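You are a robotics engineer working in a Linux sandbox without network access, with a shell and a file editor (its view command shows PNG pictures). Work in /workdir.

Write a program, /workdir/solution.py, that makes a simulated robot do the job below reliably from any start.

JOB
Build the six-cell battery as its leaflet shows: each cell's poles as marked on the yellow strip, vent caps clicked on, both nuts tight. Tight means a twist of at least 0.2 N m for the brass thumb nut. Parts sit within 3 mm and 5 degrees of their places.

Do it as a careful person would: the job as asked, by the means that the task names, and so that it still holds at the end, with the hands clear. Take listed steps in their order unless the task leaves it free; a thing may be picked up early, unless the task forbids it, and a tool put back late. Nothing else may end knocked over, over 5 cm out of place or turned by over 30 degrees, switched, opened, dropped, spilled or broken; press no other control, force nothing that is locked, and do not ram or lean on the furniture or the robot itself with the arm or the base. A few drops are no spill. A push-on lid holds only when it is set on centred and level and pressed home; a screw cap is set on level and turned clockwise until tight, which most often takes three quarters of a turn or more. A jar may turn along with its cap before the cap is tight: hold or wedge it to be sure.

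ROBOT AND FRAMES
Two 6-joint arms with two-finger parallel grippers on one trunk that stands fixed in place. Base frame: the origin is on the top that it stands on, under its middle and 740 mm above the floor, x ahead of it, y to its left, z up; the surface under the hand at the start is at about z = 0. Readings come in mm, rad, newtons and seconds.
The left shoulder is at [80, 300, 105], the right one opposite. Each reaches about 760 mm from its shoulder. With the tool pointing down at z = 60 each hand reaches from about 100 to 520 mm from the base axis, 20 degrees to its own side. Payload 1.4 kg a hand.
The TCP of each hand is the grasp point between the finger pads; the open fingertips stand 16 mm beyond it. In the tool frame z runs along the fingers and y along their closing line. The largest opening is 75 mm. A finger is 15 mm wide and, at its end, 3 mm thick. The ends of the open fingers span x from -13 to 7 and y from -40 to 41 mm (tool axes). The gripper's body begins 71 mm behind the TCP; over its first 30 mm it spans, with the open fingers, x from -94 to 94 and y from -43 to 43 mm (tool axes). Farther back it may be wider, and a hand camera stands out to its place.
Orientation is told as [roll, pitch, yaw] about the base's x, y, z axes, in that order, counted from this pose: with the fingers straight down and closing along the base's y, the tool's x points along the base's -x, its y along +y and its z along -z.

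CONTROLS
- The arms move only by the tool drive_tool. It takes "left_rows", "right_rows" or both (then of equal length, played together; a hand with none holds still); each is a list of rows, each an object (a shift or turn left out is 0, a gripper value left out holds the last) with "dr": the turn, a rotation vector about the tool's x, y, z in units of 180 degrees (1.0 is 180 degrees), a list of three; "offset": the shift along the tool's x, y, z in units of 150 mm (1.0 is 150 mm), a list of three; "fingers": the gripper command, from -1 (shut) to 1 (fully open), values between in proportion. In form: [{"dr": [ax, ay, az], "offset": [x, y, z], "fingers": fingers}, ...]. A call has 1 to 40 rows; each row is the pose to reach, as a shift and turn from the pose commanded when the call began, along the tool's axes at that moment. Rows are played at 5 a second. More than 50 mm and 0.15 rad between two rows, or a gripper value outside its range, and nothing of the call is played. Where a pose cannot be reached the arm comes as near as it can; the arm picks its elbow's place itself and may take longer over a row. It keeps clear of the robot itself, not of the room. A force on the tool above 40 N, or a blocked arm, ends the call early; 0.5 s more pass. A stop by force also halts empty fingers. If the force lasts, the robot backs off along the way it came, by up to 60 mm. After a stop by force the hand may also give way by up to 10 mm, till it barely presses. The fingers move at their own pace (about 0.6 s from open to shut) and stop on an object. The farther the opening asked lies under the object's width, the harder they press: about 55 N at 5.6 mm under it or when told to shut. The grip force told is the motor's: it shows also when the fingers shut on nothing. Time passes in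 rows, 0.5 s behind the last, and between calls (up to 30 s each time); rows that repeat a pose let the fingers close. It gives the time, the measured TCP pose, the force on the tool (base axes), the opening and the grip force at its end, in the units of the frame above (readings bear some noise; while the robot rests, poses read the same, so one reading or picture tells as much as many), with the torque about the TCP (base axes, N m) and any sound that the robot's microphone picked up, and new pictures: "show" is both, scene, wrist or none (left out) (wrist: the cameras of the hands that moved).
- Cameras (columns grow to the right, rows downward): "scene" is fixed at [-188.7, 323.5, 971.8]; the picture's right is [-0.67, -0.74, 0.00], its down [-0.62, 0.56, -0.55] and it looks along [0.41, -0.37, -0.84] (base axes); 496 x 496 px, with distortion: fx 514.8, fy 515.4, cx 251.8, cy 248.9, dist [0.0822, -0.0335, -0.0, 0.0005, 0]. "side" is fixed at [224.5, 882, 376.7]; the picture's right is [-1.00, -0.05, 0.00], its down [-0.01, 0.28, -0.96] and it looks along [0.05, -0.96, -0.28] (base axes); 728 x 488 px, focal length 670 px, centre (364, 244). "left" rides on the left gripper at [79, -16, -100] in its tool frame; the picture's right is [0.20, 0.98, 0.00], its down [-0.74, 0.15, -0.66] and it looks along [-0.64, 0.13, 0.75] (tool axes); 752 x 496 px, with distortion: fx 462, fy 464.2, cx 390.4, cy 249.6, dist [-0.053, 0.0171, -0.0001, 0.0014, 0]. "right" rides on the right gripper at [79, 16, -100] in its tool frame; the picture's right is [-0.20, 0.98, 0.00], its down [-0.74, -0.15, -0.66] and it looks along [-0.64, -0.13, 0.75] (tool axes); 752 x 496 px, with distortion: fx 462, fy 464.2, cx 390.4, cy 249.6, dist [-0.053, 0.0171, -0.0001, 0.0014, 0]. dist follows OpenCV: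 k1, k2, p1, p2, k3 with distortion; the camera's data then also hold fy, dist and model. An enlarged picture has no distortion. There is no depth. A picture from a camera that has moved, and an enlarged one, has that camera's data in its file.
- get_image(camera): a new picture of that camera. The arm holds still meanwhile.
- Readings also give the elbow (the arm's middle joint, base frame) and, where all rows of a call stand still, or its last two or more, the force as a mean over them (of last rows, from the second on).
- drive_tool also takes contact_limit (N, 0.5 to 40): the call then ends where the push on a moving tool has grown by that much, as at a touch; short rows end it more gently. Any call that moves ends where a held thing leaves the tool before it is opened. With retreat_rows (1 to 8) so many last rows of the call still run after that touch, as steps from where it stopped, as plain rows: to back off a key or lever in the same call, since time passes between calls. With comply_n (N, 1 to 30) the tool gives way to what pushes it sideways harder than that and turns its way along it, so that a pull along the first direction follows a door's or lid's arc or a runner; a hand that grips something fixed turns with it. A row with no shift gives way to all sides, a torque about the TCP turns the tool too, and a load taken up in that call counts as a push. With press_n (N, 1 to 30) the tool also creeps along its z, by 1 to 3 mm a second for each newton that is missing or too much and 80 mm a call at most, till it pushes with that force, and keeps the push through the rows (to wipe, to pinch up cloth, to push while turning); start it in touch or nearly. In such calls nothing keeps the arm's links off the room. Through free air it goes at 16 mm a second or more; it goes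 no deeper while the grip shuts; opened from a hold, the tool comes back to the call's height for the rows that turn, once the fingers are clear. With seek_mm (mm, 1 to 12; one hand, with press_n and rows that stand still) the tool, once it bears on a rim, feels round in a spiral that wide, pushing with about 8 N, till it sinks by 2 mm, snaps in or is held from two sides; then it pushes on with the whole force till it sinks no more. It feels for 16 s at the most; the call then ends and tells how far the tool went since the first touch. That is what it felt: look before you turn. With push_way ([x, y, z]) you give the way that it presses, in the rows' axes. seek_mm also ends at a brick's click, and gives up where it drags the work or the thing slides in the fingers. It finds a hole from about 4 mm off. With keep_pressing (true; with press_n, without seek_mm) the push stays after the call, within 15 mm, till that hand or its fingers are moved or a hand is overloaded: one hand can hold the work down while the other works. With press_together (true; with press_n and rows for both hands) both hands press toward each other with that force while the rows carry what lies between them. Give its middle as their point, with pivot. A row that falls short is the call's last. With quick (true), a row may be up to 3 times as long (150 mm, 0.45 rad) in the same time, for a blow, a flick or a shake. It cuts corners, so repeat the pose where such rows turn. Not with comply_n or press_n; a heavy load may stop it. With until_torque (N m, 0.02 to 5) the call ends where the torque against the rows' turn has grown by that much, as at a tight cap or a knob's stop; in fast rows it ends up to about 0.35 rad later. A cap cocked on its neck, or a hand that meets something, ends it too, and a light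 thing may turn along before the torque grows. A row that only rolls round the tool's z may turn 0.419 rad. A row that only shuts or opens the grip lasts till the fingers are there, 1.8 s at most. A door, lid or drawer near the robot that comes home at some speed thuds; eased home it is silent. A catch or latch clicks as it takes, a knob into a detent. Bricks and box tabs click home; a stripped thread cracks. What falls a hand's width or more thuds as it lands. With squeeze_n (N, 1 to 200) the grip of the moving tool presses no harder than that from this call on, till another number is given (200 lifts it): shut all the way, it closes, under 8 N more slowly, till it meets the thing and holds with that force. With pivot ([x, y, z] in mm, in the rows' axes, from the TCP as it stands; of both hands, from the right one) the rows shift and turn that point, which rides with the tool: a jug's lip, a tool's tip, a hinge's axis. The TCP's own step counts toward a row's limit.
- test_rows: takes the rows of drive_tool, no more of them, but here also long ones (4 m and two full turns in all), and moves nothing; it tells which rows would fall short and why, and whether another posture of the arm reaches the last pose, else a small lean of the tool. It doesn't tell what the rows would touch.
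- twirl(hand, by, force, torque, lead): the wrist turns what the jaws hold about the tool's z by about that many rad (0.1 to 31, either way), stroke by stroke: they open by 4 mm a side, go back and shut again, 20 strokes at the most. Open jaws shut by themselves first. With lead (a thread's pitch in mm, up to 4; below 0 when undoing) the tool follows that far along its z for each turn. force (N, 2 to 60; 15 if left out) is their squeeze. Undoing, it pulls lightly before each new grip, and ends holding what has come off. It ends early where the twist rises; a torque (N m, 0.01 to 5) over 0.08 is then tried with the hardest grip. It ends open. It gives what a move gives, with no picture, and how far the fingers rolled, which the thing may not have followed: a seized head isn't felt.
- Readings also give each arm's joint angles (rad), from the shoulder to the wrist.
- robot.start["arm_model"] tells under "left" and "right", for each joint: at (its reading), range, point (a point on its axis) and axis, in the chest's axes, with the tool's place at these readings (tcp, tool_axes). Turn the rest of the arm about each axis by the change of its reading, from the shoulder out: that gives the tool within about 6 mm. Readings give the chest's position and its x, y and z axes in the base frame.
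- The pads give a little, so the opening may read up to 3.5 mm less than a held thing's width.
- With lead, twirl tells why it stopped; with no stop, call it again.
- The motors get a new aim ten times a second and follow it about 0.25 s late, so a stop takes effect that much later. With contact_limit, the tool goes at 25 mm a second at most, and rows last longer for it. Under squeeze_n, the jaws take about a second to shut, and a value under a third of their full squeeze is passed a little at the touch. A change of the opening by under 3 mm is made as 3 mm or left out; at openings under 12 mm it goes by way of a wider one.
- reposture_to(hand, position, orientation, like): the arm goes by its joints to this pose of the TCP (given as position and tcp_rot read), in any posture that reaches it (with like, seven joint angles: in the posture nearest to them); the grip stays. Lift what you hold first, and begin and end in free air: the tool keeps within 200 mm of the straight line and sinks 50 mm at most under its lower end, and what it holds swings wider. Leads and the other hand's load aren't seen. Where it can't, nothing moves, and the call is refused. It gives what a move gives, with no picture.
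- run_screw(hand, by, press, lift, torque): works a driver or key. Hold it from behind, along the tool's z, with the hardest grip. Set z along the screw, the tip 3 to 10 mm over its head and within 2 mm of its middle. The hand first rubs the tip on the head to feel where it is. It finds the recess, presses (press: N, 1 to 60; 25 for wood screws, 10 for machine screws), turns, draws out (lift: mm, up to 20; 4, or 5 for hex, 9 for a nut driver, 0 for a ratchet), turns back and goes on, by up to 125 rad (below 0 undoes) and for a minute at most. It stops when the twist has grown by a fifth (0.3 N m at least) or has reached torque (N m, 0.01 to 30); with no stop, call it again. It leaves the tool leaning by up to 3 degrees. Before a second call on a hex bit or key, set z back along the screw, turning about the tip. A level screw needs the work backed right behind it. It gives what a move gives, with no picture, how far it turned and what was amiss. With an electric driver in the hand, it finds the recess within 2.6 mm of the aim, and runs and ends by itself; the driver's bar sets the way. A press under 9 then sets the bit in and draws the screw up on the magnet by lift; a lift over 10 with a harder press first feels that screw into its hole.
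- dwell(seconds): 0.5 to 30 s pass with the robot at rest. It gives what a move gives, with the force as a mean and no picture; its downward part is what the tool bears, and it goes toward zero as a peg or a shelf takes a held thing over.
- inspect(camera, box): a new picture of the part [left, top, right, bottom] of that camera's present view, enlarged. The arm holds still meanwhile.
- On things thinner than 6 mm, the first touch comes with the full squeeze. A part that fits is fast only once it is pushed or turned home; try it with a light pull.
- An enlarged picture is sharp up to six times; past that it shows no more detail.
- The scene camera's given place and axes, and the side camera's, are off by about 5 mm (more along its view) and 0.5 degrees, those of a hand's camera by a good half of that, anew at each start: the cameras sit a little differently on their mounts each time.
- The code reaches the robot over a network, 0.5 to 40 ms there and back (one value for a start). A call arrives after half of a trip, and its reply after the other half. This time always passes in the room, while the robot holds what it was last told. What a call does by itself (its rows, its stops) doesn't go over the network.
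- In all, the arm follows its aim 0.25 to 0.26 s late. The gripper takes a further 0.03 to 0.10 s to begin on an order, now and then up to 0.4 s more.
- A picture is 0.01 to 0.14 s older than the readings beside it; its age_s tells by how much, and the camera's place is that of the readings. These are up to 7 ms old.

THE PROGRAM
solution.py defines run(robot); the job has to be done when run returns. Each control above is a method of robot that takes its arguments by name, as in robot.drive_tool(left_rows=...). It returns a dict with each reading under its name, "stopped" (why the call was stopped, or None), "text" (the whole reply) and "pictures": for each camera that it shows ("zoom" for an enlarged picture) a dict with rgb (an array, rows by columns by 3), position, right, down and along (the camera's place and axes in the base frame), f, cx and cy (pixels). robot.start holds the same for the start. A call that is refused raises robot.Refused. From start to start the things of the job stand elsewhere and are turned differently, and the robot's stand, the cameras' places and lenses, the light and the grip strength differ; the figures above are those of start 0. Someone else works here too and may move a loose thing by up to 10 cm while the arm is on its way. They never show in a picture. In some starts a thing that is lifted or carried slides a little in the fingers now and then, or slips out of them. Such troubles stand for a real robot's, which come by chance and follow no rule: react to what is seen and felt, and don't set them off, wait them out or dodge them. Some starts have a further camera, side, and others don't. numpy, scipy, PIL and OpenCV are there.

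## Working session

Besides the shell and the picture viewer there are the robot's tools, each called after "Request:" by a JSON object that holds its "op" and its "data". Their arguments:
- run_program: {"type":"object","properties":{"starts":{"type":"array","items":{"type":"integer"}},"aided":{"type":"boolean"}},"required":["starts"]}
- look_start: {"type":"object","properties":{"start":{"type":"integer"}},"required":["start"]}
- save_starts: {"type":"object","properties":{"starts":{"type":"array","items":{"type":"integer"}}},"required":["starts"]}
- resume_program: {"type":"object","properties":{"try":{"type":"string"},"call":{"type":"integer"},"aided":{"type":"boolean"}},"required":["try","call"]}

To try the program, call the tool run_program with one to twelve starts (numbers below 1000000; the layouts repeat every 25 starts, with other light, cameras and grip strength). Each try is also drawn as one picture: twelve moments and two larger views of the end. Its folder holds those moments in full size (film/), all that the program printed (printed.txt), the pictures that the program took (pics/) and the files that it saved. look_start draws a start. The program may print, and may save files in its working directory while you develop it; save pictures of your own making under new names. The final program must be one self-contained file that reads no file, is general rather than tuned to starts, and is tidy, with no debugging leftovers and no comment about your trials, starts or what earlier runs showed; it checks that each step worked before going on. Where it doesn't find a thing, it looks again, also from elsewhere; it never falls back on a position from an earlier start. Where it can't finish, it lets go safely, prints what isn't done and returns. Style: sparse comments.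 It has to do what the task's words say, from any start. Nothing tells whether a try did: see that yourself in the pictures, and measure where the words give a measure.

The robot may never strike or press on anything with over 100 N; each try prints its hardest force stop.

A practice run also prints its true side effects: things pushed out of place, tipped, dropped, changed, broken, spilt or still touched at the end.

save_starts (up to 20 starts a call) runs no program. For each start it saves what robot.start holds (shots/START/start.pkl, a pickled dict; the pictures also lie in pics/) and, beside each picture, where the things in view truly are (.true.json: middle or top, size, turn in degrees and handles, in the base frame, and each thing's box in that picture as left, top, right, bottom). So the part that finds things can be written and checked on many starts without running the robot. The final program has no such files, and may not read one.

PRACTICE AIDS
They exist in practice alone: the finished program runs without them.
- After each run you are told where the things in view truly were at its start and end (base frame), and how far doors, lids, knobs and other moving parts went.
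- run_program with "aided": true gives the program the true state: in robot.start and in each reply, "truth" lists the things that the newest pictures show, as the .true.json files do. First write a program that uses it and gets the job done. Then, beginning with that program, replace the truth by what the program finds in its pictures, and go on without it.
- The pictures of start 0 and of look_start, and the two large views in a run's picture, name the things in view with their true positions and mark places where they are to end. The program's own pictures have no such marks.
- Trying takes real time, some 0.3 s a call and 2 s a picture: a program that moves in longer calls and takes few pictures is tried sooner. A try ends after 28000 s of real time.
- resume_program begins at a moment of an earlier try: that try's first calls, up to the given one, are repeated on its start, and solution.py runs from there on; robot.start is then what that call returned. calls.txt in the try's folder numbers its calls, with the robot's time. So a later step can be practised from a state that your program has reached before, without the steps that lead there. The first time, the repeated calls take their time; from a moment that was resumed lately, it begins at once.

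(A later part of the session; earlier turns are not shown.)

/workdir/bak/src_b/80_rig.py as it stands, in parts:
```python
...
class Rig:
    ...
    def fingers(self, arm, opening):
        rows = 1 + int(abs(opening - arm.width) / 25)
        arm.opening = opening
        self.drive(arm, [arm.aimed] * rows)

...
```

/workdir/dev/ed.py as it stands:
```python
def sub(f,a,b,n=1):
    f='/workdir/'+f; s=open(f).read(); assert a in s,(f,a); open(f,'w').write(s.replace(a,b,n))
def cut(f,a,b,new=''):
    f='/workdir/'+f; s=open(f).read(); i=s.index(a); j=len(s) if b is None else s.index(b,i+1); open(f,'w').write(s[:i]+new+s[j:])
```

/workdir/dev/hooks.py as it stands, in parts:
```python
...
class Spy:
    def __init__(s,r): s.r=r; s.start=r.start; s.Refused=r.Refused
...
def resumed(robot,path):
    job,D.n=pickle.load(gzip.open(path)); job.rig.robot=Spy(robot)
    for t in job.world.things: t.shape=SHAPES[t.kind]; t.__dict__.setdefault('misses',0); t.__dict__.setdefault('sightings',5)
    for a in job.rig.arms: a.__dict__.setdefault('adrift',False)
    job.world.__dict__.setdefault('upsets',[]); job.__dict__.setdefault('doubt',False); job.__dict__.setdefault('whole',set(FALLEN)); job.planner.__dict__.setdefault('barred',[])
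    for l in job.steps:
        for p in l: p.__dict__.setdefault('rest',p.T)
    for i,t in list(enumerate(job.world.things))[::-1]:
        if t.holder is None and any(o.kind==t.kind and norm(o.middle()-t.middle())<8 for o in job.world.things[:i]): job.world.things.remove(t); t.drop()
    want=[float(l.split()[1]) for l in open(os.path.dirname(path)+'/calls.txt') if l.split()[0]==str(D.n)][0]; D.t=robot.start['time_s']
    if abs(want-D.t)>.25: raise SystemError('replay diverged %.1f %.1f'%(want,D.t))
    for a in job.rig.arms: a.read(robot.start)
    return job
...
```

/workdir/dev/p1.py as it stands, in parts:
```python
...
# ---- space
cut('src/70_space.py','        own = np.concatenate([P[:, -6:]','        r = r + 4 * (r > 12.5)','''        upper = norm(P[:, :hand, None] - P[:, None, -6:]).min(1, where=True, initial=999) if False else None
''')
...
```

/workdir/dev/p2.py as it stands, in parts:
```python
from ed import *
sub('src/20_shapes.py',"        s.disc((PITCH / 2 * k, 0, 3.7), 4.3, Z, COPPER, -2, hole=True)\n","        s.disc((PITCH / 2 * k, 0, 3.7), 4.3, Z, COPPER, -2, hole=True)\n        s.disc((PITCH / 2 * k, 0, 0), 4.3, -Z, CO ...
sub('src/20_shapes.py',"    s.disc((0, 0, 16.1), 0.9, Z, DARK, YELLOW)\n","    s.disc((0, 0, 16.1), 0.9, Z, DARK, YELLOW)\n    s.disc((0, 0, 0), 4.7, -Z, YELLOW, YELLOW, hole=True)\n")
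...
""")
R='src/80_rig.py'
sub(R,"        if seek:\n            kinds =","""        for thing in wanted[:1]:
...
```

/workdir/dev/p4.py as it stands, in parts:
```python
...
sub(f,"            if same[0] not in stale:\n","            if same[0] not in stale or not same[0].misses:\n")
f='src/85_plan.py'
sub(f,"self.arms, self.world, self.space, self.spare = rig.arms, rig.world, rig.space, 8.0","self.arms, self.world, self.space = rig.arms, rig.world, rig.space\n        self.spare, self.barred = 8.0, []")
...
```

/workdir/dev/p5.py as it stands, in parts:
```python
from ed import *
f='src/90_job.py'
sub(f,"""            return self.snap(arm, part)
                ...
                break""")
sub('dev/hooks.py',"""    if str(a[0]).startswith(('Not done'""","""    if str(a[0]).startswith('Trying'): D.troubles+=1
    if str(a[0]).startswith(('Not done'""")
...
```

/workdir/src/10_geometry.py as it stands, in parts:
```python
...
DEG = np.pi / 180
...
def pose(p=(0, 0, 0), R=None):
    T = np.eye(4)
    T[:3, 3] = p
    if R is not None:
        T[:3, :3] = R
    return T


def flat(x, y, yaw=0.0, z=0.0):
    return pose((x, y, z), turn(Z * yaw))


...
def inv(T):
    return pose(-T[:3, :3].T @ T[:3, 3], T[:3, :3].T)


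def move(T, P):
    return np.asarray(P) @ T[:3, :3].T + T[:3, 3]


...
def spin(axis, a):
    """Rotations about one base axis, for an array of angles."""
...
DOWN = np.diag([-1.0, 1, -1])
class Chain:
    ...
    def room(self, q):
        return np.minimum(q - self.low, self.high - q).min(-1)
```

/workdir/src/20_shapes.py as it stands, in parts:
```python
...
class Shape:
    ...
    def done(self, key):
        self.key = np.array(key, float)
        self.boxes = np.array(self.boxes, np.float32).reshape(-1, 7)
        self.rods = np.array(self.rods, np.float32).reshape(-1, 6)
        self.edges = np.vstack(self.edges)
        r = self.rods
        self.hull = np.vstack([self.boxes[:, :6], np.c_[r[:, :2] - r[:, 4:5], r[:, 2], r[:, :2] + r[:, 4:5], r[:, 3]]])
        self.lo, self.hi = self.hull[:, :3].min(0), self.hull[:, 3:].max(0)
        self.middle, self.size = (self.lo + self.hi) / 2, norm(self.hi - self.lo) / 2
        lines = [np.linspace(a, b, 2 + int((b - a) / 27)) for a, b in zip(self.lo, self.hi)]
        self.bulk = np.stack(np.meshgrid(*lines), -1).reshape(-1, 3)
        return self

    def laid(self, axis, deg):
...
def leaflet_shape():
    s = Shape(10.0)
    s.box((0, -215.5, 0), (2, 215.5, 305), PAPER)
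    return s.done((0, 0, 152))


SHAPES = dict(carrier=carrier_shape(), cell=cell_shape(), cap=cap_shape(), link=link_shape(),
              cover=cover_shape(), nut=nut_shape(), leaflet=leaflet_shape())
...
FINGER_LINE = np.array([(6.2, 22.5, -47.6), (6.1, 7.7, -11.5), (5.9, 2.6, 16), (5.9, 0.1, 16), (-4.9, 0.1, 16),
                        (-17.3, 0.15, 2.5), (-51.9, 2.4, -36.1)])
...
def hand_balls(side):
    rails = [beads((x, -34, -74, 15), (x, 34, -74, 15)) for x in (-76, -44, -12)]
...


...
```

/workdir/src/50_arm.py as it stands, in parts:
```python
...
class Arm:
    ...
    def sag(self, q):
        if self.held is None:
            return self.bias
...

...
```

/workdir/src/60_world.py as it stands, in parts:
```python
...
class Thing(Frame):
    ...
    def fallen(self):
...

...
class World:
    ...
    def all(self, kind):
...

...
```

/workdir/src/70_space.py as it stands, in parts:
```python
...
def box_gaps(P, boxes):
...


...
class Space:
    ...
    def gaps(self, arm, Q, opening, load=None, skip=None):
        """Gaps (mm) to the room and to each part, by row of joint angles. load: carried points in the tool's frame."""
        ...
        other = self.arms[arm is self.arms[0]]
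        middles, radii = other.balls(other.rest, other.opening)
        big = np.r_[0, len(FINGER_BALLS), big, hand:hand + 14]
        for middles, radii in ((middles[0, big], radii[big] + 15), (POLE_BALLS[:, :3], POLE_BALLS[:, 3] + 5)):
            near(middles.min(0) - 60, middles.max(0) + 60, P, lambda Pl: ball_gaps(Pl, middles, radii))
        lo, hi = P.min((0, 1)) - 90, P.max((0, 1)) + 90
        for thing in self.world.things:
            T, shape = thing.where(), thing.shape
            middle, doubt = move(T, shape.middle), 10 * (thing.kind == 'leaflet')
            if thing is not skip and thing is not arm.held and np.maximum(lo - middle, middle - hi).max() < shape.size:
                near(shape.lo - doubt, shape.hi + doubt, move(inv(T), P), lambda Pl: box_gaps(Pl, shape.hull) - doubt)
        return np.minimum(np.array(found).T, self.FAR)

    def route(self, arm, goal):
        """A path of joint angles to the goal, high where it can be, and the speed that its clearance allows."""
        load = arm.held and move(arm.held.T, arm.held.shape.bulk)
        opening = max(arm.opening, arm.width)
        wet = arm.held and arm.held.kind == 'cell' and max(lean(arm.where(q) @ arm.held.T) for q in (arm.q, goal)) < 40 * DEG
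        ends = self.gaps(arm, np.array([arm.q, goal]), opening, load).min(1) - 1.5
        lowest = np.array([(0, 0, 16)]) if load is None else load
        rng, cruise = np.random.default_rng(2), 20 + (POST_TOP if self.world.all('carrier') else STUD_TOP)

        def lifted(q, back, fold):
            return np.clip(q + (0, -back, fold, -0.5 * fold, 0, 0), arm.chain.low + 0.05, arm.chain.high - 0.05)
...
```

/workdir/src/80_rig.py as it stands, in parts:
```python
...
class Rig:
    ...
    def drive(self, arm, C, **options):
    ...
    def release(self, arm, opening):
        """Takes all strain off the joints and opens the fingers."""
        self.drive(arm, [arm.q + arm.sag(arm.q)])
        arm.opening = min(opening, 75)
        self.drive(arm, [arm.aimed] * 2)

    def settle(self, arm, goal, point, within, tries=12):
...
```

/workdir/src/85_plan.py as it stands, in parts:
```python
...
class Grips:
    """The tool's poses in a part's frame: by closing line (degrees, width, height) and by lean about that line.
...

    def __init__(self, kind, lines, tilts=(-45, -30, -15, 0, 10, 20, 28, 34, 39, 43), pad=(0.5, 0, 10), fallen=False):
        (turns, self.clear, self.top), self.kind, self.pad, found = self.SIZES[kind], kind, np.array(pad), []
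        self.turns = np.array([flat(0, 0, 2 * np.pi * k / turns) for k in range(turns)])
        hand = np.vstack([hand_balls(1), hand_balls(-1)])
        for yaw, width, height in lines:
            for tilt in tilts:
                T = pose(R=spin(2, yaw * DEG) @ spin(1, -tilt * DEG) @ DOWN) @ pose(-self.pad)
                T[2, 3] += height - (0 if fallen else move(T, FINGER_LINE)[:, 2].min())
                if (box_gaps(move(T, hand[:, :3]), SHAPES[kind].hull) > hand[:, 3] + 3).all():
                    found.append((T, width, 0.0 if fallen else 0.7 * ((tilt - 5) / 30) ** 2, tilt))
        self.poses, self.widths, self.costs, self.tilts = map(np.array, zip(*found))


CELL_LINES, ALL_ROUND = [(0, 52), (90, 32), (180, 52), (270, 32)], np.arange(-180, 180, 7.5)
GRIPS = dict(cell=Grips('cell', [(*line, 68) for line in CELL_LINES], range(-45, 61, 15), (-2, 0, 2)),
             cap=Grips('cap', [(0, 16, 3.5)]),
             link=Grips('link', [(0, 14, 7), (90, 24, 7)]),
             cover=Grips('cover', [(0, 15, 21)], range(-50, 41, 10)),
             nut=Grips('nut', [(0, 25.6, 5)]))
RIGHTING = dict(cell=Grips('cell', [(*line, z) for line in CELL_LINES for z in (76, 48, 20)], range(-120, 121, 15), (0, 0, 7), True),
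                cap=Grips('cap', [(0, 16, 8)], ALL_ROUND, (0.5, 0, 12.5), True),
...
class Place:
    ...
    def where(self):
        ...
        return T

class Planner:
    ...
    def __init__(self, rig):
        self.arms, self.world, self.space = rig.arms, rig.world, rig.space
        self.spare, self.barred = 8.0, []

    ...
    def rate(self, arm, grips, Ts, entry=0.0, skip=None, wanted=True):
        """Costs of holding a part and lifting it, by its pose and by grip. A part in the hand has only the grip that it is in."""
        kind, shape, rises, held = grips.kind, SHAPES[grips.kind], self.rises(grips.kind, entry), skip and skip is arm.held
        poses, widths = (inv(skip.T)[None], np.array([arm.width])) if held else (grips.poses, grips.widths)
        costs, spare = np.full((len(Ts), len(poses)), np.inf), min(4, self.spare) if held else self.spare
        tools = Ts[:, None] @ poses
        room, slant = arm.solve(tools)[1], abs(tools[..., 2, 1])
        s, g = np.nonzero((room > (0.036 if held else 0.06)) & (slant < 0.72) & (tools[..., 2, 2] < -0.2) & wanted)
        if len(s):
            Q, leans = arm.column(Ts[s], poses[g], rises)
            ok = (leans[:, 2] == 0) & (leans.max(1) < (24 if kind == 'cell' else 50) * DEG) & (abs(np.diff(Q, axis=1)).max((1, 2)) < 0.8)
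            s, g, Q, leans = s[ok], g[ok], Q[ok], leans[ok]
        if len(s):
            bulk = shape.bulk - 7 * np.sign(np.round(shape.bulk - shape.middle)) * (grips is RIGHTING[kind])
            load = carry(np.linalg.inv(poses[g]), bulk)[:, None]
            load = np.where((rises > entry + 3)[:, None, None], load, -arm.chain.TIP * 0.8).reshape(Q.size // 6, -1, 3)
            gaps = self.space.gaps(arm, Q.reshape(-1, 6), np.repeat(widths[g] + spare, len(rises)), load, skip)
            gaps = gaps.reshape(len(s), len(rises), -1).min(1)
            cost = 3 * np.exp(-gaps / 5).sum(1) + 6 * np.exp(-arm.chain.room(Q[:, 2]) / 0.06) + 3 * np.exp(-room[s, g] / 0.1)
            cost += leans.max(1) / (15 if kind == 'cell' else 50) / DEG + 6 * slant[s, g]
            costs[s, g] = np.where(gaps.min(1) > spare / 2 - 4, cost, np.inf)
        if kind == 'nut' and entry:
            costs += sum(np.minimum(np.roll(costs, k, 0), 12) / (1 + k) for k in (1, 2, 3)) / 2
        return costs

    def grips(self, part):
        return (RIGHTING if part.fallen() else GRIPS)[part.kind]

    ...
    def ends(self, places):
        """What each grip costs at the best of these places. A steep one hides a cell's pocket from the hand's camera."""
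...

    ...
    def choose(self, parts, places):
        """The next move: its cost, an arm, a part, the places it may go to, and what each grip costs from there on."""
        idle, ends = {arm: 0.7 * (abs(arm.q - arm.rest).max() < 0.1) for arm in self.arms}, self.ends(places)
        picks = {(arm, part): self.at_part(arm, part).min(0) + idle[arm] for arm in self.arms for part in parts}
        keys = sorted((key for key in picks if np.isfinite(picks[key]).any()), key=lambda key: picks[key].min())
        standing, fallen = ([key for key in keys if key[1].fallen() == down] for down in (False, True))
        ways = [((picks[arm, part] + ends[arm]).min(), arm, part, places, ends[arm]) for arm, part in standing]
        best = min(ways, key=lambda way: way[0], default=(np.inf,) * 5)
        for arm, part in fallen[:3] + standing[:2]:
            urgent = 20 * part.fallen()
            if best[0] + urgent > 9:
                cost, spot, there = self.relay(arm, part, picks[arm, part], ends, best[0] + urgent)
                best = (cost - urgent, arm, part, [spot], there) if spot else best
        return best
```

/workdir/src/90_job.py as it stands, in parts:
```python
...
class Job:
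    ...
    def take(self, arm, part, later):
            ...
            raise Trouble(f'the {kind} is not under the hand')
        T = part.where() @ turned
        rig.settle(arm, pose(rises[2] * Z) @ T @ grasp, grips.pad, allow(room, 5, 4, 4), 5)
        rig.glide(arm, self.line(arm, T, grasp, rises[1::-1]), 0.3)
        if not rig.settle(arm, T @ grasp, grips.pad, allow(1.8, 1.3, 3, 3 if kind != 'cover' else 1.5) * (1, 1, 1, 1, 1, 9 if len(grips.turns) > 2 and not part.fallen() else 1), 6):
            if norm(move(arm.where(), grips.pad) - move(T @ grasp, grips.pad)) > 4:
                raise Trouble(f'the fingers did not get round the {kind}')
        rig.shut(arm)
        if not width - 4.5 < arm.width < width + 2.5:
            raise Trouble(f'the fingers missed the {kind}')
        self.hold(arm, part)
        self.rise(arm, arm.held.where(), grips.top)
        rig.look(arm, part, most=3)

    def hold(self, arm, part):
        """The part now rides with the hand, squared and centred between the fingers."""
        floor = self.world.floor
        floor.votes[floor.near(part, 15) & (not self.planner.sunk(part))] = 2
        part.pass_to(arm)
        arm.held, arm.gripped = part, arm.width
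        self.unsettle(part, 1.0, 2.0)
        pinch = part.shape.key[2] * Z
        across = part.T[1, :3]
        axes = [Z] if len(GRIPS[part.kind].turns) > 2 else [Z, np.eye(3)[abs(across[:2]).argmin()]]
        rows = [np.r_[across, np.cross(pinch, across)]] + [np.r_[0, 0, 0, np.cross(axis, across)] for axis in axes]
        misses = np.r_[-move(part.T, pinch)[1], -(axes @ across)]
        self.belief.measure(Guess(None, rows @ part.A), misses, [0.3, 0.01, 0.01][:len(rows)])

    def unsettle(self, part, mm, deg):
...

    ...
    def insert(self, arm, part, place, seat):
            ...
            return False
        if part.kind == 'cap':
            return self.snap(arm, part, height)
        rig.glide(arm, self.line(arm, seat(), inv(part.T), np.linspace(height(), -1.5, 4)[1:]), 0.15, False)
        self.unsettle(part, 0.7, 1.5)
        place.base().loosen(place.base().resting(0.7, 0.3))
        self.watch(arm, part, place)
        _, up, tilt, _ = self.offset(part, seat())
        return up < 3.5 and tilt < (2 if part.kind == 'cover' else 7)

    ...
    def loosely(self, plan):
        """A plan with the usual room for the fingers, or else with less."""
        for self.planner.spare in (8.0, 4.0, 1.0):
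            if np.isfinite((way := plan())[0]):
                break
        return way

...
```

```bash
cd /workdir; cat > dev/p6.py <<'E'
from ed import *
f='src/20_shapes.py'
sub(f,"""        lines = [np.linspace(a, b, 2 + int((b - a) / 27)) for a, b in zip(self.lo, self.hi)]
        self.bulk = np.stack(np.meshgrid(*lines), -1).reshape(-1, 3)
        return self
""","""        self.bulk, fine = self.lattice(27), self.lattice(max(13.5, self.size / 8))
        self.skin = fine[(np.minimum(fine - self.lo, self.hi - fine) < 0.1).any(1)]
        return self

    def lattice(self, step):
        return np.stack(np.meshgrid(*(np.linspace(a, b, 2 + int((b - a) / step)) for a, b in zip(self.lo, self.hi))), -1).reshape(-1, 3)
""")
sub(f,"""    return s.done((0, 0, 152))""","""    s.done((0, 0, 152))
    s.hull[0, 3] = s.hi[0] = 90  # its prop
    return s""")
f='src/70_space.py'
sub(f,"load = arm.held and move(arm.held.T, arm.held.shape.bulk)","load = arm.held and move(arm.held.T, arm.held.shape.skin)")
sub(f,"10 * (thing.kind == 'leaflet')","7 * (thing.kind == 'leaflet')")
f='src/85_plan.py'
cut(f,"    def __init__(self, kind, lines, tilts=","CELL_LINES,","""    def __init__(self, kind, lines, tilts=(-45, -30, -15, 0, 10, 20, 28, 34, 39, 43), pad=(0.5, 0, 10), fallen=False, slants=(0,)):
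        (turns, self.clear, self.top), self.kind, self.pad, found = self.SIZES[kind], kind, np.array(pad), []
        self.turns = np.array([flat(0, 0, 2 * np.pi * k / turns) for k in range(turns)])
        hand = np.vstack([hand_balls(1), hand_balls(-1)])
        for (yaw, width, height), tilt, slant in itertools.product(lines, tilts, slants):
            T = pose(R=spin(2, yaw * DEG) @ spin(0, slant * DEG) @ spin(1, -tilt * DEG) @ DOWN) @ pose(-self.pad)
            T[2, 3] += height - (0 if fallen else move(T, FINGER_LINE)[:, 2].min())
            if (box_gaps(move(T, hand[:, :3]), SHAPES[kind].hull) > hand[:, 3] + 3).all():
                found.append((T, width + abs(slant) / 8, 0.0 if fallen else 0.7 * ((tilt - 5) / 30) ** 2, tilt))
        self.poses, self.widths, self.costs, self.tilts = map(np.array, zip(*found))


""")
sub(f,"""RIGHTING = dict(""","""# For tight corners: the closing line slants, and the part squares itself between the fingers.
ASKEW = dict(cell=Grips('cell', [(*line, 68) for line in CELL_LINES], range(-45, 61, 15), (-2, 0, 2), slants=(-18, -9, 9, 18)),
             cap=Grips('cap', [(0, 16, 5)], slants=(-24, -12, 12, 24)),
             link=Grips('link', [(0, 14, 7), (90, 24, 9)], slants=(-24, -12, 12, 24)),
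             cover=Grips('cover', [(0, 15, 23)], range(-50, 41, 10), slants=(-16, -8, 8, 16)),
             nut=Grips('nut', [(0, 25.6, 6.5)], slants=(-18, -9, 9, 18)))
RIGHTING = dict(""")
sub(f,"self.spare, self.barred = 8.0, []","self.spare, self.askew, self.barred = 8.0, False, []")
sub(f,"return (RIGHTING if part.fallen() else GRIPS)[part.kind]","return (RIGHTING if part.fallen() else ASKEW if self.askew else GRIPS)[part.kind]")
sub(f,"""        costs, spare = np.full((len(Ts), len(poses)), np.inf), min(4, self.spare) if held else self.spare
""","""        costs, spare, least = np.full((len(Ts), len(poses)), np.inf), *((8, -3.5) if held else (self.spare, self.spare / 2 - 4))
""")
sub(f,"""            ok = (leans[:, 2] == 0) & (leans.max(1) < (24 if kind == 'cell' else 50) * DEG) & (abs(np.diff(Q, axis=1)).max((1, 2)) < 0.8)
""","""            ok = (leans[:, 2] <= rolled) & (leans.max(1) < (24 if kind == 'cell' else 50) * DEG) & (abs(np.diff(Q, axis=1)).max((1, 2)) < 0.8)
""")
sub(f,"""        s, g = np.nonzero((room > (0.036 if held else 0.06)) & (slant < 0.72) & (tools[..., 2, 2] < -0.2) & wanted)
""","""        rolled = 13 * DEG * (kind == 'cover' and entry > 0)
        s, g = np.nonzero((room > (0.036 if held else 0.06) - rolled) & (slant < 0.72) & (tools[..., 2, 2] < -0.2) & wanted)
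""")
sub(f,"""            cost = 3 * np.exp(-gaps / 5).sum(1) + 6 * np.exp(-arm.chain.room(Q[:, 2]) / 0.06) + 3 * np.exp(-room[s, g] / 0.1)
            cost += leans.max(1) / (15 if kind == 'cell' else 50) / DEG + 6 * slant[s, g]
            costs[s, g] = np.where(gaps.min(1) > spare / 2 - 4, cost, np.inf)
""","""            cost = (3 * np.exp(-gaps / 5) + 4 * np.maximum(1 - gaps, 0)).sum(1) + 6 * slant[s, g]
            cost += 6 * np.exp(-arm.chain.room(Q[:, 2]) / 0.06) + 3 * np.exp(-np.maximum(room[s, g], 0) / 0.1)
            cost += (leans.max(1) / (15 if kind == 'cell' else 50) + leans[:, 2] / 3) / DEG
            end_low = abs((arm.where(Q[:, 2]) @ np.linalg.inv(poses[g]))[:, 2, 0]) * shape.hi[0] * (rolled > 0)
            costs[s, g] = np.where((gaps.min(1) > least) & (end_low < 3), cost + end_low, np.inf)
""")
sub(f,"""for arm in self.arms}, self.ends(places)""","""for arm in self.arms}, self.ends(places * (not self.askew))""")
f='src/90_job.py'
sub(f,"""        \"\"\"A plan with the usual room for the fingers, or else with less.\"\"\"
        for self.planner.spare in (8.0, 4.0, 1.0):""","""        \"\"\"A plan with the usual room for the fingers, or else with less, or else with the hand askew.\"\"\"
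        for self.planner.spare, self.planner.askew in ((8.0, False), (4.0, False), (6.0, True), (1.0, False), (1.0, True)):""")
sub(f,"""        self.unsettle(part, 1.0, 2.0)
        pinch""","""        self.unsettle(part, *(2, 8) if self.planner.askew else (1, 2))
        pinch""")
sub(f,"        if not width - 4.5 < arm.width < width + 2.5:","        if not width - 4.5 - 3 * self.planner.askew < arm.width < width + 2.5:")
sub(f,"        return up < 3.5 and tilt < (2 if part.kind == 'cover' else 7)","        return up < 3.5 + 0.4 * tilt * (part.kind == 'cover') and tilt < (11 if part.kind == 'cover' else 7)")
f='src/80_rig.py'
sub(f,"""        \"\"\"Takes all strain off the joints and opens the fingers.\"\"\"
        self.drive(arm, [arm.q + arm.sag(arm.q)])
        arm.opening = min(opening, 75)
        self.drive(arm, [arm.aimed] * 2)
""","""        \"\"\"Takes all strain off the joints and opens the fingers, no wider than there is room for.\"\"\"
        self.drive(arm, [arm.q + arm.sag(arm.q)])
        arm.opening = min(opening, 75)
        for _ in range(2):
            self.drive(arm, [arm.aimed] * 2)
            if arm.width > arm.opening - 2:
                return
        arm.opening = arm.width - 0.3
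        self.drive(arm, [arm.aimed] * 2)
""")
sub('dev/hooks.py',"job.planner.__dict__.setdefault('barred',[])","job.planner.__dict__.setdefault('barred',[]); job.planner.__dict__.setdefault('askew',False)")
E
cd dev; python3 p6.py; cd ..; head -20 src/10_geometry.py; ls shots/0 shots/0/pics; head -c 1500 shots/0/pics/000_scene.true.json; grep -l "Planner" dev/t*.py
```

```text
"""Builds the six-cell battery: cells, vent caps, links, cover and thumb nuts, in the leaflet's order."""
import cv2
import numpy as np

cv2.setNumThreads(1)
X, Y, Z = np.eye(3)
DEG = np.pi / 180


# ---------------------------------------------------------------- geometry

def turn(v):
    return cv2.Rodrigues(np.asarray(v, float))[0]


def turn_of(R):
    return cv2.Rodrigues(np.ascontiguousarray(R[:3, :3]))[0].ravel()


def pose(p=(0, 0, 0), R=None):
shots/0:
pics
start.pkl

shots/0/pics:
000_left.json
000_left.png
000_left.true.json
000_right.json
000_right.png
000_right.true.json
000_scene.json
000_scene.png
000_scene.true.json
000_side.json
000_side.png
000_side.true.json
{"time_s": 0.0, "things": [{"name": "blue cell carrier", "centre": [319.0, -90.0, 72.0], "size": [312.0, 80.0, 143.0], "yaw": 93.0, "tilt": 0, "foot_top_z": [0.0, 143.0], "box": [168, 158, 292, 290]}, {"name": "wet cell", "centre": [367.0, 122.0, 53.0], "size": [32.0, 52.0, 105.0], "yaw": -175.0, "tilt": 0, "foot_top_z": [0.0, 105.0], "box": [121, 243, 157, 289]}, {"name": "wet cell", "centre": [129.0, 196.0, 53.0], "size": [32.0, 52.0, 105.0], "yaw": 57.0, "tilt": 0, "foot_top_z": [0.0, 105.0], "box": [170, 350, 195, 396]}, {"name": "wet cell", "centre": [242.0, 135.0, 53.0], "size": [32.0, 52.0, 105.0], "yaw": -40.0, "tilt": 0, "foot_top_z": [0.0, 105.0], "box": [154, 293, 187, 328]}, {"name": "wet cell", "centre": [269.0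, 217.0, 53.0], "size": [32.0, 52.0, 105.0], "yaw": 35.0, "tilt": 0, "foot_top_z": [0.0, 105.0], "box": [112, 304, 145, 351]}, {"name": "wet cell", "centre": [416.0, 308.0, 53.0], "size": [32.0, 52.0, 105.0], "yaw": -20.0, "tilt": 0, "foot_top_z": [0.0, 105.0], "box": [38, 288, 55, 305]}, {"name": "wet cell", "centre": [482.0, 232.0, 53.0], "size": [32.0, 52.0, 105.0], "yaw": 43.0, "tilt": 0, "foot_top_z": [0.0, 105.0]}, {"name": "cell link", "centre": [535.0, -393.0, 12.0], "size": [58.0, 14.0, 23.0], "yaw": -148.0, "tilt": 0, "foot_top_z": [0.0, 23.0], "box": [255, 115, 276, 126]}, {"name": "cell link", "centre": [227.0, -106.0, 12.0], "size": [58.0, 14.0, 23.0], "yaw": -152.0, "tilt": 0, "foot_top_z": [0.0, 23.0], "box": [253, 249, 279, 264]}, {"name": "dev/t12.py
```

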